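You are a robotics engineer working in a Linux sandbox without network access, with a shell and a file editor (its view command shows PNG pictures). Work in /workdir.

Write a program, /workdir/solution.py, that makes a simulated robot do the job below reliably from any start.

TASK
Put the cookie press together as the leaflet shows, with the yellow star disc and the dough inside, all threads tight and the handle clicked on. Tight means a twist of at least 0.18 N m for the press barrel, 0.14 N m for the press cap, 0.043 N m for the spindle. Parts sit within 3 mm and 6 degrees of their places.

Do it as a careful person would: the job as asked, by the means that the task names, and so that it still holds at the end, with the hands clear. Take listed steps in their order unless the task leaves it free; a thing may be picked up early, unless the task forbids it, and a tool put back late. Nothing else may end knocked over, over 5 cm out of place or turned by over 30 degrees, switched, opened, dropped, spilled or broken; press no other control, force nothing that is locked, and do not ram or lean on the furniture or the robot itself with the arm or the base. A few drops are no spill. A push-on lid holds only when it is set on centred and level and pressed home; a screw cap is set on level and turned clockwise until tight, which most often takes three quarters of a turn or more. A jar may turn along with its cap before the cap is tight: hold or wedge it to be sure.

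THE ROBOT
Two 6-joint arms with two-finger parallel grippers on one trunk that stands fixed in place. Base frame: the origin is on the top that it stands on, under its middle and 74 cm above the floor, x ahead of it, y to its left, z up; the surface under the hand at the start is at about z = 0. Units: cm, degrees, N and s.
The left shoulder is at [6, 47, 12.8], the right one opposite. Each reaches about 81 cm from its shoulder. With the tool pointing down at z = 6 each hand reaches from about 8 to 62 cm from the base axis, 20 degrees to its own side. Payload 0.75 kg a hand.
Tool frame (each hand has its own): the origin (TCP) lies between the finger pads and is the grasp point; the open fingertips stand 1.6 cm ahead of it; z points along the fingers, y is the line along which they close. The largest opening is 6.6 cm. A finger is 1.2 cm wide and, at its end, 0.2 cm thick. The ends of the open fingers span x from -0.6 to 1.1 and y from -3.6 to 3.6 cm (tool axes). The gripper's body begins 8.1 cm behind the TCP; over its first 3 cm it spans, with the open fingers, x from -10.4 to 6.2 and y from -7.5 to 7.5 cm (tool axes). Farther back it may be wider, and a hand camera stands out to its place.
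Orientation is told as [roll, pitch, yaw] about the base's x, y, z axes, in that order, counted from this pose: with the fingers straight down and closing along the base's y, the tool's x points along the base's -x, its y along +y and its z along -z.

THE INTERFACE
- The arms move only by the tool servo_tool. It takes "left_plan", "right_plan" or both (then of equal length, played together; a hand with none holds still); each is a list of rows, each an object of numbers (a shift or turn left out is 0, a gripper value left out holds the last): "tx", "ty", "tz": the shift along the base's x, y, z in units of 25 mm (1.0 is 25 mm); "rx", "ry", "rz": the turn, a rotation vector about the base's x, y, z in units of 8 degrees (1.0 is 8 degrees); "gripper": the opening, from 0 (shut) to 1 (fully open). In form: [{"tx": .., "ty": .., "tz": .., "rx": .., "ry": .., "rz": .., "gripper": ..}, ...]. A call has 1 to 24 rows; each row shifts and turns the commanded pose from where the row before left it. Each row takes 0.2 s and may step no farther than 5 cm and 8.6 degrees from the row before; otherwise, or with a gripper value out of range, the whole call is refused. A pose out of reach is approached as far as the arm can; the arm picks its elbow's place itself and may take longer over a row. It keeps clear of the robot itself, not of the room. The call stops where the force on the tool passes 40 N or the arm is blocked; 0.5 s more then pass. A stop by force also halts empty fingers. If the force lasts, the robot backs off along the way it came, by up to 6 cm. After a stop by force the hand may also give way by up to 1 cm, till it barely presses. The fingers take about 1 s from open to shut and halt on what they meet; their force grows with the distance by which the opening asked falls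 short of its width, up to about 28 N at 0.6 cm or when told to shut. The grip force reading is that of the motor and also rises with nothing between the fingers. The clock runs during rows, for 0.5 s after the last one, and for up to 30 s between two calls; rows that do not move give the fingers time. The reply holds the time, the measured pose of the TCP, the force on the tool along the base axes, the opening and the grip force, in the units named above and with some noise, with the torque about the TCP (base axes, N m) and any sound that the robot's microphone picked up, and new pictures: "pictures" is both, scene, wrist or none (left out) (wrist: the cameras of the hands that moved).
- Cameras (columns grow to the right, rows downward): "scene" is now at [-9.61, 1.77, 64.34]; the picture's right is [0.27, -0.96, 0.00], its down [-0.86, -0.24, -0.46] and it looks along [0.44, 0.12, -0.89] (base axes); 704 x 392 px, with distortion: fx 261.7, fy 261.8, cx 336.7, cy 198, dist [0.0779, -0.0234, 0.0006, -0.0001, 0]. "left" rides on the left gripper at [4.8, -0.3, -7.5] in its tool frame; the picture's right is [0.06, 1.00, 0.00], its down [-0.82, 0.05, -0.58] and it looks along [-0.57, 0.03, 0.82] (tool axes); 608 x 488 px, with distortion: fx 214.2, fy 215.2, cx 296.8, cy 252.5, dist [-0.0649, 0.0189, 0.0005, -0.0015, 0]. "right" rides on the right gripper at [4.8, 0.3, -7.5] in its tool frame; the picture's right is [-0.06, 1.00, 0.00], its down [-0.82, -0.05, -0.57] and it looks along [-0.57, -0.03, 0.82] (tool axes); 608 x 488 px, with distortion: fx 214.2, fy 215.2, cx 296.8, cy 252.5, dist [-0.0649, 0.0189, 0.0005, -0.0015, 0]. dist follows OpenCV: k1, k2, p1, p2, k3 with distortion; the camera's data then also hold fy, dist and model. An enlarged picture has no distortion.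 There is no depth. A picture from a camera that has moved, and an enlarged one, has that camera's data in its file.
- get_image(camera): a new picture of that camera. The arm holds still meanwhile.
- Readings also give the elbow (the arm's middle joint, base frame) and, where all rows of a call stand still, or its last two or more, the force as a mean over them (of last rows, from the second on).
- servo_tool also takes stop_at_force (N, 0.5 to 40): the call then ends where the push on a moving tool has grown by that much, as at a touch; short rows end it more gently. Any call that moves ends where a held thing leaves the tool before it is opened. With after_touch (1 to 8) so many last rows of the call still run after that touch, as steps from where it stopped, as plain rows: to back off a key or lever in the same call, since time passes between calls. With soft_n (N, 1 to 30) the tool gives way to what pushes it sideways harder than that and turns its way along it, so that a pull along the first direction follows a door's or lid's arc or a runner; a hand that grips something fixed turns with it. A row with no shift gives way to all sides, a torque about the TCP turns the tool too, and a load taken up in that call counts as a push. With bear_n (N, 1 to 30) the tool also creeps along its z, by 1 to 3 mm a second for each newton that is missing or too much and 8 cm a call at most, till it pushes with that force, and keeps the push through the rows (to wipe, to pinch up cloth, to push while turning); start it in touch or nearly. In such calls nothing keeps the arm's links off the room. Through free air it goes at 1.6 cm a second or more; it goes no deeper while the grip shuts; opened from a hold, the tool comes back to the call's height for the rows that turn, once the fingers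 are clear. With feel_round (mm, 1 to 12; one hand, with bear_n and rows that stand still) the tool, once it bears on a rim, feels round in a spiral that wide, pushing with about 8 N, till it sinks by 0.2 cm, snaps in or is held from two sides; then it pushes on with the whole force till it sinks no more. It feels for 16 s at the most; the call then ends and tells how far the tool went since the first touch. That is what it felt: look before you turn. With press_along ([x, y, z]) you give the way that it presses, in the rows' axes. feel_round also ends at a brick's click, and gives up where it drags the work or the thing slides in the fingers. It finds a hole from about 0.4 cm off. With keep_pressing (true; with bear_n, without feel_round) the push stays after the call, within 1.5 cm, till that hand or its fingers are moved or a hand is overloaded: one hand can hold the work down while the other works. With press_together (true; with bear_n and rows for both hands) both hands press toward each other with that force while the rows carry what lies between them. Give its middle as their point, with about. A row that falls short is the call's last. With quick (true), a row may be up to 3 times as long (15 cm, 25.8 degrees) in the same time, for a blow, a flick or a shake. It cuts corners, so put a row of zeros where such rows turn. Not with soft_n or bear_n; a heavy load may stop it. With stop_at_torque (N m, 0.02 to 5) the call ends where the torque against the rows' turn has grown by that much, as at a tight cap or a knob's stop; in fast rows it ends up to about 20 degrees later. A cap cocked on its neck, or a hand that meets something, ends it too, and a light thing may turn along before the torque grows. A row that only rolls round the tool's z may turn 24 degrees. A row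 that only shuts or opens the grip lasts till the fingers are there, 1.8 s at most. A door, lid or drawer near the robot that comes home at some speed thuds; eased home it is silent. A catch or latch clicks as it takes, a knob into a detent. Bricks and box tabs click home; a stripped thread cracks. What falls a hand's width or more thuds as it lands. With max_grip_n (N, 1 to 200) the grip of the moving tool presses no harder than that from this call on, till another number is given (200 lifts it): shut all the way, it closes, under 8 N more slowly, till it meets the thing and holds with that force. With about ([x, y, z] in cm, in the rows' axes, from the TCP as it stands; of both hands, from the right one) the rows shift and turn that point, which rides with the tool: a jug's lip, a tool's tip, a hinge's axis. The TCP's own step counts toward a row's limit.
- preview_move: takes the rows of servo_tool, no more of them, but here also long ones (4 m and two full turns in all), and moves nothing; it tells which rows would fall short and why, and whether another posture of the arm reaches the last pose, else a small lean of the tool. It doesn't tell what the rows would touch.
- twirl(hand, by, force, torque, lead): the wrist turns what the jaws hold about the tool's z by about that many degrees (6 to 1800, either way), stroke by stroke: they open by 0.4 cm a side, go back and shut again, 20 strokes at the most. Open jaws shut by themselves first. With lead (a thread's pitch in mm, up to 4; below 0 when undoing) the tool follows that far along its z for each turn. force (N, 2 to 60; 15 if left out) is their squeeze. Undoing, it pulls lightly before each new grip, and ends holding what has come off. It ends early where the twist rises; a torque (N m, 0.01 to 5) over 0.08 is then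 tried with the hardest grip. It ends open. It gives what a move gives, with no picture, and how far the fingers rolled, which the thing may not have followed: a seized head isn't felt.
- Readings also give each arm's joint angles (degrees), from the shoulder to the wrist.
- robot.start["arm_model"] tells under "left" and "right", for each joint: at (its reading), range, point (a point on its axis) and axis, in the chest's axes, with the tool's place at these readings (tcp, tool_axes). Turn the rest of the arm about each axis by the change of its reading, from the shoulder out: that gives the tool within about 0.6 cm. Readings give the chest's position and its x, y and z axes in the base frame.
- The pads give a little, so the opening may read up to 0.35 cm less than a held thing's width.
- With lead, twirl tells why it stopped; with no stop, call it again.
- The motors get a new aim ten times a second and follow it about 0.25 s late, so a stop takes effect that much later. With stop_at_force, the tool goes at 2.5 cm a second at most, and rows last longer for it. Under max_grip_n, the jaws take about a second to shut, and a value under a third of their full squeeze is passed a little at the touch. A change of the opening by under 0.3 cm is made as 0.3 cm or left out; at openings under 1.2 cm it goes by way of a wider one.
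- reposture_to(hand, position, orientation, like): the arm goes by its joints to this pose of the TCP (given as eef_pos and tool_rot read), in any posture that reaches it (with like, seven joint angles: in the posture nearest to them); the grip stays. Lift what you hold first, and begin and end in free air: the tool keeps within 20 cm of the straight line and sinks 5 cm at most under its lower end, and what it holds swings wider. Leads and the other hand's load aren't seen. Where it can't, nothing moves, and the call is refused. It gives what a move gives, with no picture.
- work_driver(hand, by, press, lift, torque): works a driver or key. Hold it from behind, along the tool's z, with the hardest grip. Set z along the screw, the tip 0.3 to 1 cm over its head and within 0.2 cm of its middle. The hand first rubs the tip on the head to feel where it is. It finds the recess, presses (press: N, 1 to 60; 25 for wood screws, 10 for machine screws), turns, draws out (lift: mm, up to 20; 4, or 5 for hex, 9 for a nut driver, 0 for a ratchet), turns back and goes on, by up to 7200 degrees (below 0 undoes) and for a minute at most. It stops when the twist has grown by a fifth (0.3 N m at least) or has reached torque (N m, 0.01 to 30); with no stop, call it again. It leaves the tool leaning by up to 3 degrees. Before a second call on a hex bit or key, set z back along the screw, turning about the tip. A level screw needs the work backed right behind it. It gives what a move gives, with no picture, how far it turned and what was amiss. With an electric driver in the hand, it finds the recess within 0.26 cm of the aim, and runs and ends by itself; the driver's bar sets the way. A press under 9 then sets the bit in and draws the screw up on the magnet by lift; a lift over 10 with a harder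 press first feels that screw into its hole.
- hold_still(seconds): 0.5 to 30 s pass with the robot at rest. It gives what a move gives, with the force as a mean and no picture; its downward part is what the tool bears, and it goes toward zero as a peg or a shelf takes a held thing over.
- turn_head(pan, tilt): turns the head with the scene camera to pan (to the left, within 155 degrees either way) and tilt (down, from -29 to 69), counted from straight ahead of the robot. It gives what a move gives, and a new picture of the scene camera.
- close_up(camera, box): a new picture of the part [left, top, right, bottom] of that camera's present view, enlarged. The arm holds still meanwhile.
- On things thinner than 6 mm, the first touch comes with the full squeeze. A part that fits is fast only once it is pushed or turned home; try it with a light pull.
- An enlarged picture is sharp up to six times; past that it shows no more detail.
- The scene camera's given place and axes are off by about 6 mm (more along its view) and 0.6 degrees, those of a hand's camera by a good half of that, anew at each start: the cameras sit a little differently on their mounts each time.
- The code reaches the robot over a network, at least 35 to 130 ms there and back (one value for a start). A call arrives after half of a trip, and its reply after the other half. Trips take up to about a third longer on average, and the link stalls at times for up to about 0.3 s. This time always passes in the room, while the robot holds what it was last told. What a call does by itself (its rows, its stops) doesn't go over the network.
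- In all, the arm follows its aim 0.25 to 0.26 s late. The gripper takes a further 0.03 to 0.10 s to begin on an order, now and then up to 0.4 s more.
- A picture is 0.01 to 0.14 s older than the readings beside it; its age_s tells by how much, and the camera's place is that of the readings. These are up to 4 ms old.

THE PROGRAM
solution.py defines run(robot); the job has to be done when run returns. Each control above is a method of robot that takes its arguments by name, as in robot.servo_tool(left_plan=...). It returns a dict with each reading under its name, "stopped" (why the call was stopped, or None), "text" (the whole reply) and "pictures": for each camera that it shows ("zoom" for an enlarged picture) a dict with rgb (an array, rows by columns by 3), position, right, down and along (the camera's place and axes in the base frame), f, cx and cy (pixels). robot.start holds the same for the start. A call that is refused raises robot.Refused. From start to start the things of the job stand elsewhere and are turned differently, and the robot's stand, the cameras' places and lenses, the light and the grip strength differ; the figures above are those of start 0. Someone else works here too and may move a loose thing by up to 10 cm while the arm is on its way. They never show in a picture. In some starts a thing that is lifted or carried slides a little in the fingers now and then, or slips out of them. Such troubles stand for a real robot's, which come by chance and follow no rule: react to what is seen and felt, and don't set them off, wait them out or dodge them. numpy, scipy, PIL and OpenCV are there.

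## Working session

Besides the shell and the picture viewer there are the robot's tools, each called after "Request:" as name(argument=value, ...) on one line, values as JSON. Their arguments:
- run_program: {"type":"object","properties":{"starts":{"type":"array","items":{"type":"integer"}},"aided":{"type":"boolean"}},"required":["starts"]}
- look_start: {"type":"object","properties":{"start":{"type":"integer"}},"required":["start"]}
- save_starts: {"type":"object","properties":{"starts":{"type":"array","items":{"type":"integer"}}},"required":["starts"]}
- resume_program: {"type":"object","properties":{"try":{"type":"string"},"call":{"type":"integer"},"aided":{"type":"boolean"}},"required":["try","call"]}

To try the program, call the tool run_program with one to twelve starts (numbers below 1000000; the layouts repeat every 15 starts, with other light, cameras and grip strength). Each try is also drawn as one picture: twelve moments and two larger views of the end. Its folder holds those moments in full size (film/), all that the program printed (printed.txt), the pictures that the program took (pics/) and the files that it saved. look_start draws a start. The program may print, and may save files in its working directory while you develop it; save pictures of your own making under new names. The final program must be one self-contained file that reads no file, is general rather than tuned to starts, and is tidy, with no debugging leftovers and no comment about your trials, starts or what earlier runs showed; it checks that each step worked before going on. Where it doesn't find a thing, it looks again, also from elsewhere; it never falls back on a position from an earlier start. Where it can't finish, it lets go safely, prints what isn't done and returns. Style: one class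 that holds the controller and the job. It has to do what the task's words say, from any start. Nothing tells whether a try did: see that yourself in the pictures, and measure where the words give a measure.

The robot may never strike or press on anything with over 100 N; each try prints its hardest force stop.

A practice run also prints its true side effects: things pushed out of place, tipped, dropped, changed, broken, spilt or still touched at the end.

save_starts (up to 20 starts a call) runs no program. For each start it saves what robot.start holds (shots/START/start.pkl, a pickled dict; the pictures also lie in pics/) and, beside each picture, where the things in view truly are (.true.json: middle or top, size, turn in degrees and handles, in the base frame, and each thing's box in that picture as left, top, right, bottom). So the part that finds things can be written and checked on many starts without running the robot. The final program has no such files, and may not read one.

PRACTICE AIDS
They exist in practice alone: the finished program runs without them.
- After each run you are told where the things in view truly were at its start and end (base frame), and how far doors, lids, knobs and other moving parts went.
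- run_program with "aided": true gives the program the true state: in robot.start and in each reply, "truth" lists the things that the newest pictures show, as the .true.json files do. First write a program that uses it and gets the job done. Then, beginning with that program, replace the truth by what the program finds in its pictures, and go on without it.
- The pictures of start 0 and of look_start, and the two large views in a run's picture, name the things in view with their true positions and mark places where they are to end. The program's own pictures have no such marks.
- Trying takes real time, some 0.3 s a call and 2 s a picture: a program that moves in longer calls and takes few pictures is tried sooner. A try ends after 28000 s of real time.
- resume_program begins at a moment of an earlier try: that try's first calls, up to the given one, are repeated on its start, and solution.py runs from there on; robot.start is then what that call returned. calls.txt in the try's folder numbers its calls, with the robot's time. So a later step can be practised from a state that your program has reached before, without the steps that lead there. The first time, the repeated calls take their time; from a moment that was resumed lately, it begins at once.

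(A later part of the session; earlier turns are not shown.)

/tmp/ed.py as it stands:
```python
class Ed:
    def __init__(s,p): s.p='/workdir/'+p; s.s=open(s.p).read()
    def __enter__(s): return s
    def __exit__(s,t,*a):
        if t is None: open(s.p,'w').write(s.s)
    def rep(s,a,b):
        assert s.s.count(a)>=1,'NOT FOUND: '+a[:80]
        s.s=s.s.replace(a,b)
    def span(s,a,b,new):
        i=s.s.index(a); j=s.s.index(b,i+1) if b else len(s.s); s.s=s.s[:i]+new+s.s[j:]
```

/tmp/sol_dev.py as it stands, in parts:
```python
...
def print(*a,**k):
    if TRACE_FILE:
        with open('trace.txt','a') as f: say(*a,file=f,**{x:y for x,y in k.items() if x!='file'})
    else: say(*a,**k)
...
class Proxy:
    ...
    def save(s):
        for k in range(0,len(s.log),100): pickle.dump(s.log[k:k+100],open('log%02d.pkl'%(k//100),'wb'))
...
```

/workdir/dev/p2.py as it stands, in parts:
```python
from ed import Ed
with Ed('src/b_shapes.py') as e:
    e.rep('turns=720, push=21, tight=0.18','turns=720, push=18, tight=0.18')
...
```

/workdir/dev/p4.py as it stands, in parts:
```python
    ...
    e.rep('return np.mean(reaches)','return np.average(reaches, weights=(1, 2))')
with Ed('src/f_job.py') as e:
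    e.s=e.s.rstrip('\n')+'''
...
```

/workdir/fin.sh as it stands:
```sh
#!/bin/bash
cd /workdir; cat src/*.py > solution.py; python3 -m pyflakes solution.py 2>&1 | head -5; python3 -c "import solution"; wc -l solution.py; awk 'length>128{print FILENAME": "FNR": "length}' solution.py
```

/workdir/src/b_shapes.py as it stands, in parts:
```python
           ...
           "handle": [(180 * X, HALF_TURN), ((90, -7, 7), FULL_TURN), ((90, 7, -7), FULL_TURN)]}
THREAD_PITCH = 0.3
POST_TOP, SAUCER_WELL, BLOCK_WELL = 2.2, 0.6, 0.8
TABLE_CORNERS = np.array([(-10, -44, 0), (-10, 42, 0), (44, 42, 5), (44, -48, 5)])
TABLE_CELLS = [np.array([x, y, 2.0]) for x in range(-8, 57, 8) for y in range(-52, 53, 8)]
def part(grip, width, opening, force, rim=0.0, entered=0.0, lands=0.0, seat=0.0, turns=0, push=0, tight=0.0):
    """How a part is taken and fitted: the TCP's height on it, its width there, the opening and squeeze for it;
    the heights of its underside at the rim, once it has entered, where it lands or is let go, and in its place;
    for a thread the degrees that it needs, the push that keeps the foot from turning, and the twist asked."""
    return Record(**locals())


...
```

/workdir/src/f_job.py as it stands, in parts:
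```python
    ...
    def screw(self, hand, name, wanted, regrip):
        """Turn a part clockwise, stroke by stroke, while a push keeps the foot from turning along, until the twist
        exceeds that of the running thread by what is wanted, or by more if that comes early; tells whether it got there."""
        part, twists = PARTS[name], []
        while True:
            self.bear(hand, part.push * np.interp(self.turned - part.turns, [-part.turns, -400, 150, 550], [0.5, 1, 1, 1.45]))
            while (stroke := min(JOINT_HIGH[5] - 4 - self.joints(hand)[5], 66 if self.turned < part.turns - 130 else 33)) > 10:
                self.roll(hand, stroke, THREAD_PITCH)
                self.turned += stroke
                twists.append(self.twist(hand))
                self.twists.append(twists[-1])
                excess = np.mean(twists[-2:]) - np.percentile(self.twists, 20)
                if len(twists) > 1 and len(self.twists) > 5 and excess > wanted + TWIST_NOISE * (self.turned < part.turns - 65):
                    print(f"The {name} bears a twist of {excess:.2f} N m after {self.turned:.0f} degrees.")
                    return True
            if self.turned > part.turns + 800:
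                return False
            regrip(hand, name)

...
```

```bash
cd /workdir/dev && python3 - <<'E'
from ed import Ed
with Ed('src/b_shapes.py') as e:
    e.rep('''THREAD_PITCH = 0.3
''', '''THREAD_PITCH = 0.3
TWIST_NOISE = 0.04          # N m: the wrist's friction shows in its torque
''')
with Ed('src/f_job.py') as e:
    e.rep('''                if len(twists) > 1 and len(self.twists) > 5 and excess > wanted + TWIST_NOISE * (self.turned < part.turns - 65):
''', '''                early = self.turned < part.turns - 65
                if len(twists) > 1 and len(self.twists) > 5 and excess > wanted + TWIST_NOISE * early:
''')
E
cd ..; ./fin.sh; diff solution.py /tmp/sol_055.py; python3 -c "import solution"; awk 'length>130' solution.py | wc -l; grep -n -i "truth\|aided\|trial\|debug\|open(\|imwrite\|pickle\|start [0-9]\|earlier run" solution.py; for s in 8100 9212 10323 11435 12546 13660; do echo $((s%15)); done
```

```text
python3.13: No module named pyflakes
1867 solution.py
255d254
< TWIST_NOISE = 0.04          # N m: the wrist's friction shows in its torque
1707c1706
<         exceeds that of the running thread by what is wanted, or by more if that comes early; tells whether it got there."""
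---
>         exceeds that of the running thread by what is wanted; tells whether it got there."""
1717,1718c1716
<                 early = self.turned < part.turns - 65
<                 if len(twists) > 1 and len(self.twists) > 5 and excess > wanted + TWIST_NOISE * early:
---
>                 if len(twists) > 1 and len(self.twists) > 5 and excess > wanted:
1758c1756
<         tight = 1.15 * PARTS[name].tight + TWIST_NOISE
---
>         tight = 1.25 * PARTS[name].tight + 0.02
0
0
2
3
5
6
10
```

Request:
run_program(starts=[8100,9212,10323,11435,12546,13660])

```text
start 8100: the program ran to its end; ended at 1064 s after 1015 calls; force stops 0; side effects: none; picture: runs/056_start8100/film.png
truly, at the start (base frame, cm): press foot ring middle [16.3, 6.3, 1.4], turned -105.0 degrees; star disc middle [-0.5, 21.3, 2.4], turned -69.0 degrees; dough log middle [11.2, 30.2, 3.6], turned -85.0 degrees; piston middle [19.3, -5.3, 1.4], turned -88.0 degrees; press barrel middle [19.2, 19.3, 2.5], turned -171.0 degrees; press cap middle [4.5, -26.0, 1.3], turned -122.0 degrees; spindle middle [18.4, -12.6, 5.8], turned -94.0 degrees; press handle middle [30.5, -0.5, 1.2], turned -127.0 degrees; dough saucer middle [20.5, 33.0, 0.4], turned -90.0 degrees; leaflet middle [47.1, -15.8, 13.3], turned -90.0 degrees; flower disc middle [-0.6, 29.1, 2.4], turned -89.0 degrees; spindle block middle [18.4, -12.6, 1.8], turned -94.0 degrees
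truly, at the end (base frame, cm): press foot ring middle [12.4, -3.4, 1.4], turned 80.0 degrees; star disc middle [12.2, -3.3, 1.6], turned 148.0 degrees; dough log middle [12.3, -3.3, 5.4], turned -157.0 degrees; piston middle [12.3, -3.3, 10.3], turned -152.0 degrees; press barrel middle [12.4, -3.4, 7.0], turned 118.0 degrees; press cap middle [12.4, -3.4, 12.6], turned 145.0 degrees; spindle middle [12.4, -3.4, 17.6], turned 5.0 degrees; press handle middle [12.4, -3.4, 22.6], turned -110.0 degrees; dough saucer middle [20.5, 33.0, 0.4], turned -90.0 degrees; flower disc middle [-0.6, 29.1, 2.4], turned -89.0 degrees; disc board middle [-0.5, 21.3, 1.1], turned -89.0 degrees; spindle block middle [18.4, -12.6, 1.8], turned -94.0 degrees
The disc is in its place.
The barrel bears a twist of 0.21 N m after 774 degrees.
The barrel bears a twist of 0.29 N m after 840 degrees.
The barrel is in its place.
The dough is in its place.
The piston is in its place.
The cap bears a twist of 0.24 N m after 769 degrees.
The cap is in its place.
The spindle bears a twist of 0.13 N m after 1125 degrees.
The spindle is in its place.
The handle is clicked on.

start 9212: the program ran to its end; ended at 1020 s after 963 calls; force stops 0; side effects: none; picture: runs/056_start9212/film.png
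truly, at the start (base frame, cm): press foot ring middle [12.8, -2.9, 1.4], turned -146.0 degrees; star disc middle [2.4, 22.5, 2.4], turned -61.0 degrees; dough log middle [12.9, 14.5, 3.6], turned -16.0 degrees; piston middle [12.4, -29.6, 1.4], turned 55.0 degrees; press barrel middle [34.0, 11.3, 2.5], turned 44.0 degrees; press cap middle [19.8, -44.3, 1.3], turned -5.0 degrees; spindle middle [17.2, -16.6, 5.8], turned -82.0 degrees; press handle middle [20.9, -34.4, 1.2], turned -118.0 degrees; leaflet middle [45.8, -30.0, 13.3], turned -81.0 degrees; spindle block middle [17.2, -16.7, 1.8], turned -82.0 degrees; dough saucer middle [20.5, 33.0, 0.4], turned -90.0 degrees; ribbon disc middle [3.7, 14.8, 2.4], turned -41.0 degrees; disc board middle [2.4, 22.5, 1.1], turned -81.0 degrees; flower disc middle [1.2, 30.2, 2.4], turned -81.0 degrees
truly, at the end (base frame, cm): press foot ring middle [13.8, -4.2, 1.4], turned 95.0 degrees; star disc middle [13.9, -4.3, 1.6], turned -153.0 degrees; dough log middle [13.9, -4.3, 5.4], turned -111.0 degrees; piston middle [13.8, -4.3, 10.3], turned 20.0 degrees; press barrel middle [13.8, -4.2, 7.0], turned -77.0 degrees; press cap middle [13.8, -4.2, 12.6], turned 172.0 degrees; spindle middle [13.8, -4.2, 17.6], turned 66.0 degrees; press handle middle [13.8, -4.2, 22.6], turned -78.0 degrees; dough saucer middle [20.5, 33.0, 0.4], turned -90.0 degrees; leaflet middle [45.8, -30.0, 13.3], turned -81.0 degrees; flower disc middle [1.2, 30.2, 2.4], turned -81.0 degrees; spindle block middle [17.2, -16.8, 1.8], turned -82.0 degrees; disc board middle [2.4, 22.5, 1.1], turned -81.0 degrees; ribbon disc middle [3.7, 14.8, 2.4], turned -41.0 degrees
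The disc is in its place.
The barrel bears a twist of 0.16 N m after 740 degrees.
The barrel bears a twist of 0.26 N m after 806 degrees.
The barrel is in its place.
Setback: the dough is not where it was.
The dough is in its place.
The piston is in its place.
The cap bears a twist of 0.37 N m after 770 degrees.
The cap is in its place.
Setback: stopped in row 7 (right hand): the held thing left the tool; the commanded pose is now the measured one.
The spindle bears a twist of 0.12 N m after 1095 degrees.
The spindle is in its place.
The handle is clicked on.

start 10323: the program ran to its end; ended at 1095 s after 1017 calls; force stops 0; side effects: none; picture: runs/056_start10323/film.png
truly, at the start (base frame, cm): press foot ring middle [18.4, -1.5, 1.4], turned 106.0 degrees; star disc middle [14.3, 19.5, 2.4], turned -66.0 degrees; dough log middle [21.5, 21.7, 2.0], turned 152.0 degrees; piston middle [2.3, -26.7, 1.4], turned 66.0 degrees; press barrel middle [30.1, 9.2, 2.5], turned -82.0 degrees; press cap middle [17.3, -34.0, 1.3], turned -45.0 degrees; spindle middle [19.5, -20.0, 5.8], turned -90.0 degrees; press handle middle [11.4, -14.2, 1.2], turned -115.0 degrees; leaflet middle [40.5, -32.3, 13.3], turned -72.0 degrees; spindle block middle [19.5, -20.0, 1.8], turned -90.0 degrees; dough saucer middle [27.6, 32.9, 0.4], turned -87.0 degrees; ribbon disc middle [14.8, 11.7, 2.4], turned -46.0 degrees; disc board middle [14.3, 19.5, 1.1], turned -86.0 degrees; flower disc middle [13.8, 27.3, 2.4], turned -86.0 degrees
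truly, at the end (base frame, cm): press foot ring middle [17.9, -2.7, 1.4], turned -31.0 degrees; star disc middle [17.9, -2.7, 1.6], turned 159.0 degrees; dough log middle [17.7, -2.6, 5.4], turned 11.0 degrees; piston middle [17.8, -2.6, 10.3], turned -30.0 degrees; press barrel middle [17.9, -2.7, 7.0], turned 128.0 degrees; press cap middle [17.9, -2.7, 12.6], turned -95.0 degrees; spindle middle [17.9, -2.7, 17.6], turned -7.0 degrees; press handle middle [17.9, -2.7, 22.6], turned -121.0 degrees; leaflet middle [40.5, -32.3, 13.3], turned -72.0 degrees; dough saucer middle [27.6, 32.9, 0.4], turned -87.0 degrees; flower disc middle [13.8, 27.3, 2.4], turned -86.0 degrees; spindle block middle [19.5, -20.0, 1.8], turned -90.0 degrees; disc board middle [14.3, 19.5, 1.1], turned -86.0 degrees; ribbon disc middle [14.8, 11.7, 2.4], turned -46.0 degrees
The disc is in its place.
The barrel bears a twist of 0.14 N m after 733 degrees.
The barrel bears a twist of 0.28 N m after 799 degrees.
The barrel is in its place.
The dough is in its place.
The piston is in its place.
The cap bears a twist of 0.26 N m after 773 degrees.
The cap is in its place.
The spindle bears a twist of 0.11 N m after 1188 degrees.
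The spindle is in its place.
The handle is clicked on.

start 11435: the program ran to its end; ended at 950 s after 936 calls; force stops 0; side effects: none; picture: runs/056_start11435/film.png
truly, at the start (base frame, cm): press foot ring middle [0.2, -13.5, 1.4], turned 174.0 degrees; star disc middle [-0.8, 22.1, 2.4], turned -71.0 degrees; dough log middle [36.5, 33.0, 3.6], turned 110.0 degrees; piston middle [25.9, -29.0, 1.4], turned 50.0 degrees; press barrel middle [14.6, 12.5, 2.5], turned 135.0 degrees; press cap middle [-0.3, -30.1, 1.3], turned 67.0 degrees; spindle middle [13.0, -20.8, 5.8], turned -86.0 degrees; press handle middle [27.6, -4.6, 1.2], turned 73.0 degrees; leaflet middle [45.1, -18.5, 13.3], turned -91.0 degrees; spindle block middle [13.0, -20.8, 1.8], turned -86.0 degrees; dough saucer middle [20.5, 33.0, 0.4], turned -90.0 degrees; ribbon disc middle [-0.9, 14.3, 2.4], turned -51.0 degrees; disc board middle [-0.8, 22.1, 1.1], turned -91.0 degrees; flower disc middle [-0.6, 29.9, 2.4], turned -91.0 degrees
truly, at the end (base frame, cm): press foot ring middle [10.7, -3.6, 1.4], turned 35.0 degrees; star disc middle [10.7, -3.6, 1.6], turned -165.0 degrees; dough log middle [10.8, -3.5, 5.4], turned 7.0 degrees; piston middle [10.8, -3.5, 10.3], turned 42.0 degrees; press barrel middle [10.7, -3.6, 7.0], turned 154.0 degrees; press cap middle [10.7, -3.6, 12.6], turned 47.0 degrees; spindle middle [10.7, -3.6, 17.6], turned -22.0 degrees; press handle middle [10.7, -3.6, 22.6], turned 90.0 degrees; dough saucer middle [20.5, 33.0, 0.4], turned -90.0 degrees; flower disc middle [-0.6, 29.9, 2.4], turned -91.0 degrees; spindle block middle [13.0, -20.9, 1.8], turned -86.0 degrees; leaflet middle [45.1, -18.5, 13.3], turned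 -91.0 degrees; disc board middle [-0.8, 22.1, 1.1], turned -91.0 degrees
The disc is in its place.
The barrel bears a twist of 0.15 N m after 741 degrees.
The barrel bears a twist of 0.31 N m after 807 degrees.
The barrel is in its place.
The dough is in its place.
The piston is in its place.
Setback: the cap is not where it was.
The cap bears a twist of 0.27 N m after 744 degrees.
The cap is in its place.
The spindle bears a twist of 0.11 N m after 1124 degrees.
The spindle is in its place.
The handle is clicked on.

start 12546: the program ran to its end; ended at 985 s after 981 calls; force stops 0; side effects: none; picture: runs/056_start12546/film.png
truly, at the start (base frame, cm): press foot ring middle [27.4, 11.3, 1.4], turned 144.0 degrees; star disc middle [-4.3, 20.3, 2.4], turned -79.0 degrees; dough log middle [15.6, 22.4, 2.0], turned -23.0 degrees; piston middle [11.9, -32.2, 1.4], turned -33.0 degrees; press barrel middle [14.4, 14.2, 2.5], turned -175.0 degrees; press cap middle [-6.0, -26.4, 1.3], turned -83.0 degrees; spindle middle [17.3, -15.2, 5.8], turned -95.0 degrees; press handle middle [7.0, -21.8, 1.2], turned 34.0 degrees; spindle block middle [17.3, -15.2, 1.8], turned -95.0 degrees; leaflet middle [34.5, -29.6, 13.3], turned -94.0 degrees; dough saucer middle [18.9, 33.1, 0.4], turned -102.0 degrees; ribbon disc middle [-5.5, 12.6, 2.4], turned -59.0 degrees; disc board middle [-4.3, 20.3, 1.1], turned -99.0 degrees
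truly, at the end (base frame, cm): press foot ring middle [13.4, -2.6, 1.4], turned -27.0 degrees; star disc middle [13.3, -2.6, 1.6], turned 171.0 degrees; dough log middle [13.3, -2.6, 5.4], turned 168.0 degrees; press barrel middle [13.4, -2.6, 7.0], turned -43.0 degrees; press cap middle [13.4, -2.6, 12.6], turned -159.0 degrees; spindle middle [13.4, -2.6, 17.6], turned 6.0 degrees; press handle middle [13.4, -2.6, 22.6], turned 22.0 degrees; leaflet middle [34.5, -29.6, 13.3], turned -94.0 degrees; dough saucer middle [18.9, 33.1, 0.4], turned -102.0 degrees; flower disc middle [-3.1, 28.0, 2.4], turned -99.0 degrees; spindle block middle [17.5, -14.9, 1.8], turned -95.0 degrees
The disc is in its place.
The barrel bears a twist of 0.18 N m after 774 degrees.
The barrel bears a twist of 0.27 N m after 840 degrees.
The barrel is in its place.
The dough is in its place.
The piston is in its place.
The cap bears a twist of 0.35 N m after 770 degrees.
The cap is in its place.
The spindle bears a twist of 0.11 N m after 1126 degrees.
The spindle is in its place.
The handle is clicked on.

start 13660: the program ran to its end; ended at 1014 s after 1037 calls; force stops 0; side effects: none; picture: runs/056_start13660/film.png
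truly, at the start (base frame, cm): press foot ring middle [31.9, 3.7, 1.4], turned 92.0 degrees; star disc middle [5.1, 18.8, 2.4], turned -75.0 degrees; dough log middle [21.5, 32.0, 2.0], turned 46.0 degrees; piston middle [3.8, -10.1, 1.4], turned -27.0 degrees; press barrel middle [14.4, -3.5, 2.5], turned 91.0 degrees; press cap middle [16.2, -30.1, 1.3], turned 85.0 degrees; spindle middle [22.5, -21.1, 5.8], turned -92.0 degrees; press handle middle [5.3, -25.9, 1.2], turned 138.0 degrees; dough saucer middle [29.7, 23.0, 0.4], turned -124.0 degrees; spindle block middle [22.5, -21.1, 1.8], turned -92.0 degrees; leaflet middle [39.4, -33.7, 13.3], turned -85.0 degrees; ribbon disc middle [4.3, 11.0, 2.4], turned -55.0 degrees; flower disc middle [5.8, 26.6, 2.4], turned -95.0 degrees; disc board middle [5.1, 18.8, 1.1], turned -95.0 degrees
truly, at the end (base frame, cm): press foot ring middle [22.3, -2.1, 1.4], turned -11.0 degrees; star disc middle [22.4, -2.2, 1.6], turned -145.0 degrees; dough log middle [22.4, -2.0, 5.4], turned -54.0 degrees; piston middle [22.4, -2.0, 10.3], turned -76.0 degrees; press barrel middle [22.3, -2.1, 7.0], turned -53.0 degrees; press cap middle [22.3, -2.1, 12.6], turned 68.0 degrees; spindle middle [22.3, -2.1, 17.6], turned -6.0 degrees; press handle middle [22.3, -2.1, 22.6], turned 127.0 degrees; leaflet middle [39.4, -33.7, 13.3], turned -85.0 degrees; flower disc middle [5.8, 26.6, 2.4], turned -95.0 degrees; dough saucer middle [29.7, 23.0, 0.4], turned -124.0 degrees; spindle block middle [22.5, -21.2, 1.8], turned -92.0 degrees; disc board middle [5.1, 18.8, 1.1], turned -95.0 degrees
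The disc is in its place.
The barrel bears a twist of 0.17 N m after 738 degrees.
The barrel bears a twist of 0.29 N m after 804 degrees.
The barrel is in its place.
The dough is in its place.
The piston is in its place.
The cap bears a twist of 0.25 N m after 738 degrees.
The cap is in its place.
The spindle bears a twist of 0.13 N m after 1094 degrees.
The spindle is in its place.
The handle is clicked on.
```

View /workdir/runs/056_start9212/film.png

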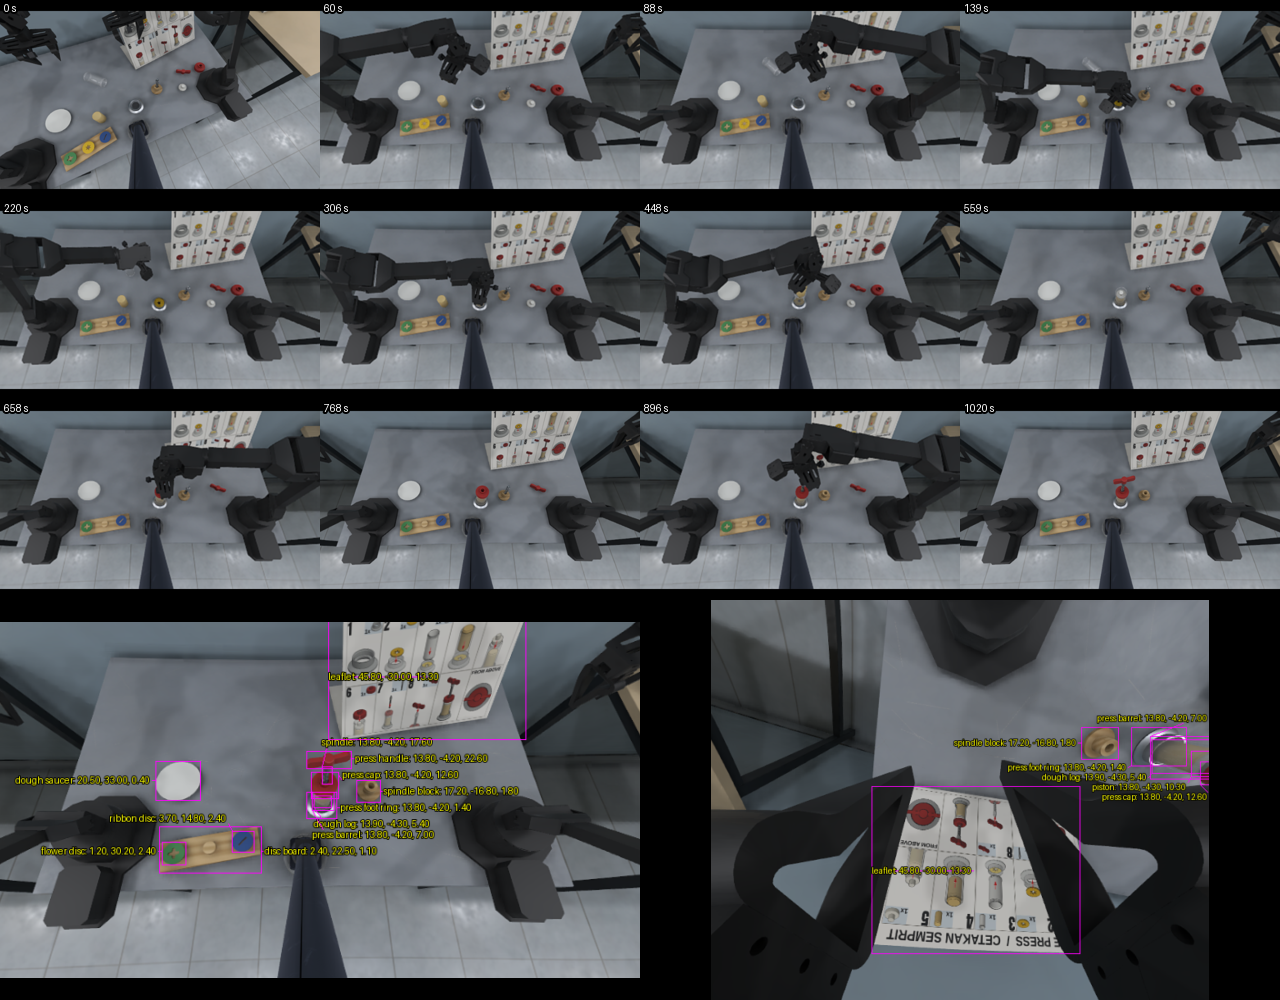

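```bash
cd /workdir && cp solution.py /tmp/sol_056.py; grep -n -i "heard\|left the tool\|crack\|thud" runs/056_start*/calls.txt | cut -c1-220 | head -20; n=$(grep -n "left the tool" runs/056_start9212/calls.txt | head -1 | cut -d: -f1); [ -n "$n" ] && sed -n "$((n-6)),$((n+6))p" runs/056_start9212/calls.txt | cut -c1-200; head -5 runs/056_start9212/calls.txt | cut -c1-200
```

```text
1 0.8 s reposture_to
2 4.7 s servo_tool
3 5.5 s reposture_to
4 10.0 s servo_tool
5 10.8 s reposture_to
```

Request:
run_program(starts=[14711,15822,16934,18001,19114,20228])

```text
start 14711: the program ran to its end; ended at 1074 s after 1066 calls; force stops 0; side effects: none; picture: runs/057_start14711/film.png
truly, at the start (base frame, cm): press foot ring middle [17.0, 3.1, 1.4], turned -27.0 degrees; star disc middle [0.9, 23.2, 2.4], turned -65.0 degrees; dough log middle [34.3, 9.9, 3.6], turned -59.0 degrees; piston middle [17.6, -36.7, 1.4], turned -160.0 degrees; press barrel middle [15.4, 18.7, 2.5], turned -12.0 degrees; press cap middle [15.0, -24.6, 1.3], turned -173.0 degrees; spindle middle [19.0, -8.5, 5.8], turned -112.0 degrees; press handle middle [4.5, -26.0, 1.2], turned 102.0 degrees; leaflet middle [38.4, -24.8, 13.3], turned -78.0 degrees; spindle block middle [19.0, -8.5, 1.8], turned -112.0 degrees; dough saucer middle [15.5, 33.0, 0.4], turned -90.0 degrees; ribbon disc middle [1.6, 15.4, 2.4], turned -45.0 degrees; disc board middle [0.9, 23.2, 1.1], turned -85.0 degrees; flower disc middle [0.2, 30.9, 2.4], turned -85.0 degrees
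truly, at the end (base frame, cm): press foot ring middle [12.4, -2.1, 1.4], turned -139.0 degrees; star disc middle [12.4, -2.2, 1.6], turned -3.0 degrees; dough log middle [12.5, -2.0, 5.4], turned -162.0 degrees; press barrel middle [12.4, -2.1, 7.0], turned 70.0 degrees; press cap middle [12.4, -2.1, 12.6], turned -99.0 degrees; spindle middle [12.4, -2.1, 17.6], turned -24.0 degrees; press handle middle [12.4, -2.1, 22.6], turned 91.0 degrees; dough saucer middle [15.5, 33.0, 0.4], turned -90.0 degrees; leaflet middle [38.4, -24.8, 13.3], turned -78.0 degrees; flower disc middle [0.2, 30.9, 2.4], turned -85.0 degrees; disc board middle [0.9, 23.2, 1.1], turned -85.0 degrees
The disc is in its place.
The barrel bears a twist of 0.20 N m after 773 degrees.
The barrel bears a twist of 0.28 N m after 1004 degrees.
The barrel is in its place.
The dough is in its place.
The piston is in its place.
The cap bears a twist of 0.36 N m after 769 degrees.
The cap is in its place.
The spindle bears a twist of 0.11 N m after 1126 degrees.
The spindle is in its place.
The handle is clicked on.

start 15822: the program ran to its end; ended at 1056 s after 1067 calls; force stops 0; side effects: none; picture: runs/057_start15822/film.png
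truly, at the start (base frame, cm): press foot ring middle [14.5, 7.1, 1.4], turned 143.0 degrees; star disc middle [1.4, 20.5, 2.4], turned -83.0 degrees; dough log middle [17.6, -4.1, 3.6], turned -143.0 degrees; piston middle [29.7, 3.3, 1.4], turned 79.0 degrees; press barrel middle [14.6, 21.3, 2.5], turned -78.0 degrees; press cap middle [1.2, -25.3, 1.3], turned 18.0 degrees; spindle middle [19.2, -24.5, 5.8], turned -64.0 degrees; press handle middle [16.4, -14.2, 1.2], turned -4.0 degrees; leaflet middle [47.6, -13.9, 13.3], turned -81.0 degrees; spindle block middle [19.2, -24.5, 1.8], turned -64.0 degrees; dough saucer middle [20.5, 33.0, 0.4], turned -90.0 degrees; flower disc middle [3.1, 28.1, 2.4], turned -103.0 degrees; disc board middle [1.4, 20.5, 1.1], turned -103.0 degrees; ribbon disc middle [-0.3, 12.9, 2.4], turned -63.0 degrees
truly, at the end (base frame, cm): press foot ring middle [12.1, -3.1, 1.4], turned -37.0 degrees; star disc middle [12.1, -3.2, 1.6], turned 129.0 degrees; dough log middle [12.1, -3.0, 5.4], turned -170.0 degrees; piston middle [12.1, -3.1, 10.3], turned 12.0 degrees; press barrel middle [12.1, -3.1, 7.0], turned 117.0 degrees; press cap middle [12.1, -3.1, 12.6], turned -31.0 degrees; spindle middle [12.1, -3.1, 17.6], turned 83.0 degrees; press handle middle [12.1, -3.1, 22.6], turned 10.0 degrees; dough saucer middle [20.5, 33.0, 0.4], turned -90.0 degrees; spindle block middle [19.0, -24.6, 1.8], turned -64.0 degrees; flower disc middle [3.1, 28.1, 2.4], turned -103.0 degrees; disc board middle [1.4, 20.5, 1.1], turned -103.0 degrees
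The disc is in its place.
The barrel bears a twist of 0.22 N m after 773 degrees.
The barrel bears a twist of 0.26 N m after 872 degrees.
The barrel is in its place.
The dough is in its place.
The piston is in its place.
The cap bears a twist of 0.31 N m after 770 degrees.
The cap is in its place.
The spindle bears a twist of 0.10 N m after 1093 degrees.
The spindle is in its place.
The handle is clicked on.

start 16934: the program ran to its end; ended at 1078 s after 1070 calls; force stops 0; side effects: none; picture: runs/057_start16934/film.png
truly, at the start (base frame, cm): press foot ring middle [24.4, 0.6, 1.4], turned -105.0 degrees; star disc middle [7.3, 24.0, 2.4], turned -59.0 degrees; dough log middle [10.3, 4.7, 3.6], turned -85.0 degrees; piston middle [6.9, -16.2, 1.4], turned -143.0 degrees; press barrel middle [22.9, 17.4, 2.5], turned 86.0 degrees; press cap middle [3.8, -31.2, 1.3], turned 59.0 degrees; spindle middle [22.5, -21.8, 5.8], turned -63.0 degrees; press handle middle [14.7, -31.2, 1.2], turned -139.0 degrees; leaflet middle [45.5, -20.8, 13.3], turned -86.0 degrees; spindle block middle [22.5, -21.8, 1.8], turned -63.0 degrees; dough saucer middle [20.5, 33.0, 0.4], turned -90.0 degrees; ribbon disc middle [8.8, 16.3, 2.4], turned -39.0 degrees; disc board middle [7.3, 24.0, 1.1], turned -79.0 degrees; flower disc middle [5.8, 31.6, 2.4], turned -79.0 degrees
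truly, at the end (base frame, cm): press foot ring middle [20.0, -2.8, 1.4], turned -174.0 degrees; star disc middle [19.9, -2.9, 1.6], turned -178.0 degrees; dough log middle [20.0, -2.7, 5.4], turned -121.0 degrees; press barrel middle [20.0, -2.8, 7.0], turned -54.0 degrees; press cap middle [20.0, -2.8, 12.6], turned 106.0 degrees; spindle middle [20.0, -2.8, 17.6], turned 51.0 degrees; press handle middle [20.0, -2.8, 22.6], turned -130.0 degrees; dough saucer middle [20.5, 33.0, 0.4], turned -90.0 degrees; flower disc middle [5.8, 31.6, 2.4], turned -79.0 degrees; spindle block middle [22.4, -21.8, 1.8], turned -63.0 degrees; disc board middle [7.3, 24.0, 1.1], turned -79.0 degrees; leaflet middle [45.5, -20.8, 13.3], turned -86.0 degrees; ribbon disc middle [8.8, 16.3, 2.4], turned -39.0 degrees
Setback: the ring is not where it was.
The disc is in its place.
The barrel bears a twist of 0.16 N m after 734 degrees.
The barrel bears a twist of 0.36 N m after 800 degrees.
The barrel is in its place.
The dough is in its place.
The piston is in its place.
The cap bears a twist of 0.27 N m after 766 degrees.
The cap is in its place.
The spindle bears a twist of 0.13 N m after 1124 degrees.
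The spindle is in its place.
The handle is clicked on.

start 18001: the program ran to its end; ended at 1035 s after 1098 calls; force stops 0; side effects: none; picture: runs/057_start18001/film.png
truly, at the start (base frame, cm): press foot ring middle [22.8, -0.5, 1.4], turned -103.0 degrees; star disc middle [3.3, 24.2, 2.4], turned -88.0 degrees; dough log middle [35.5, 18.4, 3.6], turned -166.0 degrees; piston middle [1.1, -34.3, 1.4], turned -134.0 degrees; press barrel middle [26.0, 13.2, 2.5], turned 118.0 degrees; press cap middle [17.6, -20.9, 1.3], turned -20.0 degrees; spindle middle [7.9, -13.8, 5.8], turned -64.0 degrees; press handle middle [16.1, -33.0, 1.2], turned 69.0 degrees; leaflet middle [43.5, -19.8, 13.3], turned -90.0 degrees; dough saucer middle [20.5, 33.0, 0.4], turned -90.0 degrees; spindle block middle [7.9, -13.9, 1.8], turned -64.0 degrees; flower disc middle [5.7, 31.6, 2.4], turned -108.0 degrees; ribbon disc middle [0.9, 16.8, 2.4], turned -68.0 degrees; disc board middle [3.3, 24.2, 1.1], turned -108.0 degrees
truly, at the end (base frame, cm): press foot ring middle [13.1, -3.7, 1.4], turned 43.0 degrees; star disc middle [13.2, -3.6, 1.6], turned 56.0 degrees; dough log middle [13.0, -3.6, 5.4], turned 102.0 degrees; piston middle [13.1, -3.6, 10.3], turned 51.0 degrees; press barrel middle [13.1, -3.7, 7.0], turned 5.0 degrees; press cap middle [13.1, -3.7, 12.6], turned -5.0 degrees; spindle middle [13.1, -3.7, 17.6], turned 40.0 degrees; press handle middle [13.1, -3.7, 22.6], turned 95.0 degrees; dough saucer middle [20.5, 33.0, 0.4], turned -90.0 degrees; flower disc middle [5.7, 31.6, 2.4], turned -108.0 degrees; disc board middle [3.3, 24.2, 1.1], turned -108.0 degrees; leaflet middle [43.5, -19.8, 13.3], turned -90.0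 degrees; ribbon disc middle [0.9, 16.8, 2.4], turned -68.0 degrees
The disc is in its place.
The barrel bears a twist of 0.13 N m after 740 degrees.
The barrel bears a twist of 0.26 N m after 905 degrees.
The barrel is in its place.
The dough is in its place.
The piston is in its place.
The cap bears a twist of 0.28 N m after 770 degrees.
The cap is in its place.
The spindle bears a twist of 0.10 N m after 1095 degrees.
The spindle is in its place.
The handle is clicked on.

start 19114: the program ran to its end; ended at 1059 s after 989 calls; force stops 0; side effects: none; picture: runs/057_start19114/film.png
truly, at the start (base frame, cm): press foot ring middle [12.7, -7.3, 1.4], turned -158.0 degrees; star disc middle [1.3, 20.6, 2.4], turned -69.0 degrees; dough log middle [32.4, 16.0, 3.6], turned -49.0 degrees; piston middle [26.3, -13.9, 1.4], turned -57.0 degrees; press barrel middle [19.7, 19.6, 2.5], turned 114.0 degrees; press cap middle [4.4, -21.4, 1.3], turned 17.0 degrees; spindle middle [16.6, -23.1, 5.8], turned -64.0 degrees; press handle middle [21.2, -40.3, 1.2], turned 170.0 degrees; leaflet middle [48.3, -18.7, 13.3], turned -85.0 degrees; spindle block middle [16.6, -23.1, 1.8], turned -64.0 degrees; dough saucer middle [20.5, 33.0, 0.4], turned -90.0 degrees; ribbon disc middle [1.5, 12.8, 2.4], turned -49.0 degrees; disc board middle [1.3, 20.6, 1.1], turned -89.0 degrees; flower disc middle [1.1, 28.4, 2.4], turned -89.0 degrees
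truly, at the end (base frame, cm): press foot ring middle [12.6, -2.8, 1.4], turned 108.0 degrees; star disc middle [12.6, -2.7, 1.6], turned -143.0 degrees; dough log middle [12.6, -2.9, 5.4], turned -112.0 degrees; piston middle [12.6, -2.8, 10.3], turned -66.0 degrees; press barrel middle [12.6, -2.8, 7.0], turned 100.0 degrees; press cap middle [12.6, -2.8, 12.6], turned -10.0 degrees; spindle middle [12.6, -2.8, 17.6], turned 67.0 degrees; press handle middle [12.6, -2.8, 22.6], turned -129.0 degrees; dough saucer middle [20.5, 33.0, 0.4], turned -90.0 degrees; spindle block middle [16.6, -23.0, 1.8], turned -64.0 degrees; flower disc middle [1.1, 28.4, 2.4], turned -89.0 degrees; disc board middle [1.3, 20.6, 1.1], turned -89.0 degrees; leaflet middle [48.3, -18.7, 13.3], turned -85.0 degrees
The disc is in its place.
The barrel bears a twist of 0.13 N m after 742 degrees.
The barrel bears a twist of 0.28 N m after 808 degrees.
The barrel is in its place.
The dough is in its place.
The piston is in its place.
The cap bears a twist of 0.32 N m after 768 degrees.
The cap is in its place.
The spindle bears a twist of 0.16 N m after 1092 degrees.
The spindle is in its place.
The handle is clicked on.

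start 20228: the program ran to its end; ended at 931 s after 942 calls; force stops 0; side effects: none; picture: runs/057_start20228/film.png
truly, at the start (base frame, cm): press foot ring middle [12.6, -2.1, 1.4], turned 27.0 degrees; star disc middle [2.0, 21.6, 2.4], turned -85.0 degrees; dough log middle [20.9, 30.5, 4.2], turned -116.0 degrees; piston middle [27.4, -0.6, 1.4], turned -130.0 degrees; press barrel middle [28.2, 11.3, 2.5], turned -64.0 degrees; press cap middle [4.0, -24.6, 1.3], turned -159.0 degrees; spindle middle [17.4, -13.6, 5.8], turned -63.0 degrees; press handle middle [24.2, -32.3, 1.2], turned -69.0 degrees; spindle block middle [17.4, -13.6, 1.8], turned -63.0 degrees; leaflet middle [47.7, -28.3, 13.3], turned -90.0 degrees; dough saucer middle [17.8, 32.1, 0.4], turned -70.0 degrees; flower disc middle [4.0, 29.2, 2.4], turned -105.0 degrees; disc board middle [2.0, 21.6, 1.1], turned -105.0 degrees; ribbon disc middle [-0.1, 14.1, 2.4], turned -65.0 degrees
truly, at the end (base frame, cm): press foot ring middle [11.8, -2.8, 1.4], turned -93.0 degrees; star disc middle [11.8, -2.7, 1.6], turned 174.0 degrees; dough log middle [11.8, -2.8, 5.4], turned 179.0 degrees; piston middle [11.9, -2.8, 10.3], turned -145.0 degrees; press barrel middle [11.8, -2.8, 7.0], turned 147.0 degrees; press cap middle [11.8, -2.8, 12.6], turned 178.0 degrees; spindle middle [11.8, -2.8, 17.6], turned 65.0 degrees; press handle middle [11.8, -2.8, 22.6], turned -21.0 degrees; dough saucer middle [17.8, 32.1, 0.4], turned -70.0 degrees; flower disc middle [4.0, 29.2, 2.4], turned -105.0 degrees; leaflet middle [47.7, -28.3, 13.3], turned -90.0 degrees; disc board middle [2.0, 21.6, 1.1], turned -105.0 degrees; spindle block middle [17.3, -13.7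, 1.8], turned -63.0 degrees
The disc is in its place.
The barrel bears a twist of 0.24 N m after 774 degrees.
The barrel bears a twist of 0.27 N m after 840 degrees.
The barrel is in its place.
The dough is in its place.
The piston is in its place.
The cap bears a twist of 0.28 N m after 768 degrees.
The cap is in its place.
The spindle bears a twist of 0.10 N m after 1091 degrees.
The spindle is in its place.
The handle is clicked on.
```

```bash
cd /workdir && for r in 056_start12546 057_start14711 057_start16934 056_start9212; do echo $r; ls runs/$r/pics | grep -v json | wc -l; ls runs/$r/pics | grep -v json | tail -12 | tr '\n' ' '; echo; ls runs/$r/film | tr '\n' ' '; echo; done; ls runs/056_start9212/pics | head -5; cat runs/056_start9212/pics/$(ls runs/056_start9212/pics | grep json | tail -1) | head -c 600
```

```text
056_start12546
286
975_right.png 976_zoom.png 980_right.png 981_zoom.png 982_zoom.png 983_zoom.png 984_zoom.png 993_right.png 994_zoom.png 995_zoom.png 996_zoom.png 997_zoom.png 
00_0s.png 01_58s.png 02_97s.png 03_139s.png 04_193s.png 05_254s.png 06_394s.png 07_540s.png 08_615s.png 09_722s.png 10_876s.png 11_985s.png 
057_start14711
298
923_right.png 924_zoom.png 925_zoom.png 926_zoom.png 941_right.png 942_zoom.png 954_right.png 955_zoom.png 956_zoom.png 977_right.png 978_zoom.png 979_zoom.png 
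00_0s.png 01_64s.png 02_93s.png 03_143s.png 04_202s.png 05_303s.png 06_419s.png 07_556s.png 08_637s.png 09_770s.png 10_900s.png 11_1074s.png 
057_start16934
307
938_right.png 939_zoom.png 940_zoom.png 941_zoom.png 957_right.png 958_zoom.png 970_right.png 971_zoom.png 972_zoom.png 994_right.png 995_zoom.png 996_zoom.png 
00_0s.png 01_63s.png 02_90s.png 03_141s.png 04_225s.png 05_296s.png 06_450s.png 07_589s.png 08_697s.png 09_818s.png 10_929s.png 11_1078s.png 
056_start9212
294
958_right.png 959_zoom.png 963_right.png 964_zoom.png 965_zoom.png 966_zoom.png 967_zoom.png 975_right.png 976_zoom.png 977_zoom.png 978_zoom.png 979_zoom.png 
00_0s.png 01_60s.png 02_88s.png 03_139s.png 04_220s.png 05_306s.png 06_448s.png 07_559s.png 08_658s.png 09_768s.png 10_896s.png 11_1020s.png 
000_left.json
000_left.png
000_right.json
000_right.png
000_scene.json
{"position": [13.67, -8.16, 33.44], "right": [-0.9904, -0.1376, -0.0147], "down": [-0.1194, 0.7961, 0.5932], "along": [-0.0699, 0.5892, -0.8049], "f": 430.6, "cx": 296.6, "cy": 374.5, "age_s": 0.106}
```

```bash
cd /workdir && cat > /tmp/chk.py <<'E'
from PIL import Image, ImageDraw
import glob,os,re
rows=[]
W=Image.new('RGB',(1500,4*300))
for j,r in enumerate(['056_start12546','057_start14711','057_start16934']):
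    fs=sorted(glob.glob(f'/workdir/runs/{r}/pics/*_zoom.png'),key=lambda f:int(os.path.basename(f).split('_')[0]))
    n=[int(os.path.basename(f).split('_')[0]) for f in fs]
    N=n[-1]
    sel=[fs[min(range(len(n)),key=lambda k:abs(n[k]-N*t))] for t in (0.58,0.61,0.635,0.66)]+[fs[-4]]
    for i,f in enumerate(sel):
        im=Image.open(f); im.thumbnail((298,298)); W.paste(im,(i*300,j*300)); ImageDraw.Draw(W).text((i*300+3,j*300+3),r[9:]+' '+os.path.basename(f),fill='yellow')
fs=sorted(glob.glob('/workdir/runs/056_start9212/pics/*_right.png'),key=lambda f:int(os.path.basename(f).split('_')[0]))
print([os.path.basename(f)[:3] for f in fs][-30:])
im=Image.open('/workdir/runs/056_start9212/film/09_768s.png'); print(im.size)
w,h=im.size
W.paste(im.crop((int(w*.42),int(h*.35),int(w*.72),int(h*.65))).resize((530,295),Image.LANCZOS),(0,900))
W.save('/workdir/dbg/chk_057.png')
E
python3 /tmp/chk.py; awk '$2>735 && $2<800' runs/056_start9212/calls.txt | tr '\n' ';' | cut -c1-1500
```

```text
['629', '632', '643', '647', '653', '666', '694', '713', '734', '751', '754', '769', '786', '789', '806', '810', '815', '828', '847', '861', '879', '902', '920', '937', '940', '951', '958', '963', '975', '100']
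(640, 400)
696 735.8 s reposture_to;697 735.9 s get_image;698 736.0 s close_up;699 736.2 s close_up;700 736.3 s close_up;701 736.5 s close_up;702 738.6 s servo_tool;703 738.8 s preview_move;704 743.0 s servo_tool;705 743.2 s get_image;706 743.3 s close_up;707 744.8 s servo_tool;708 744.9 s get_image;709 745.1 s close_up;710 746.1 s servo_tool;711 747.0 s servo_tool;712 747.8 s servo_tool;713 748.7 s servo_tool;714 749.5 s servo_tool;715 750.4 s servo_tool;716 751.2 s servo_tool;717 752.0 s servo_tool;718 752.9 s servo_tool;719 753.7 s servo_tool;720 754.6 s servo_tool;721 755.4 s servo_tool;722 756.2 s servo_tool;723 756.3 s get_image;724 756.5 s close_up;725 758.2 s servo_tool;726 760.6 s servo_tool;727 761.5 s reposture_to;728 762.4 s reposture_to;729 762.5 s preview_move;730 766.8 s servo_tool;731 767.6 s reposture_to;732 767.7 s get_image;733 767.9 s close_up;734 768.0 s close_up;735 768.2 s close_up;736 768.4 s close_up;737 770.6 s servo_tool;738 770.8 s preview_move;739 775.1 s servo_tool;740 775.3 s get_image;741 775.5 s close_up;742 777.0 s servo_tool;743 777.1 s get_image;744 777.3 s close_up;745 778.4 s servo_tool;746 779.3 s servo_tool;747 780.1 s servo_tool;748 781.1 s servo_tool;749 781.9 s servo_tool;750 782.8 s servo_tool;751 783.6 s servo_tool;752 784.4 s servo_tool;753 785.3 s servo_tool;754 786.1 s servo_tool;755 786.9 s servo_tool;756 787.8 s servo_tool;757 788.6 s servo_tool;758 789.5 s servo_tool;759 790.3 s servo_tool;760 790.5 s get_image;761 790.6 s close_up;762 
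```

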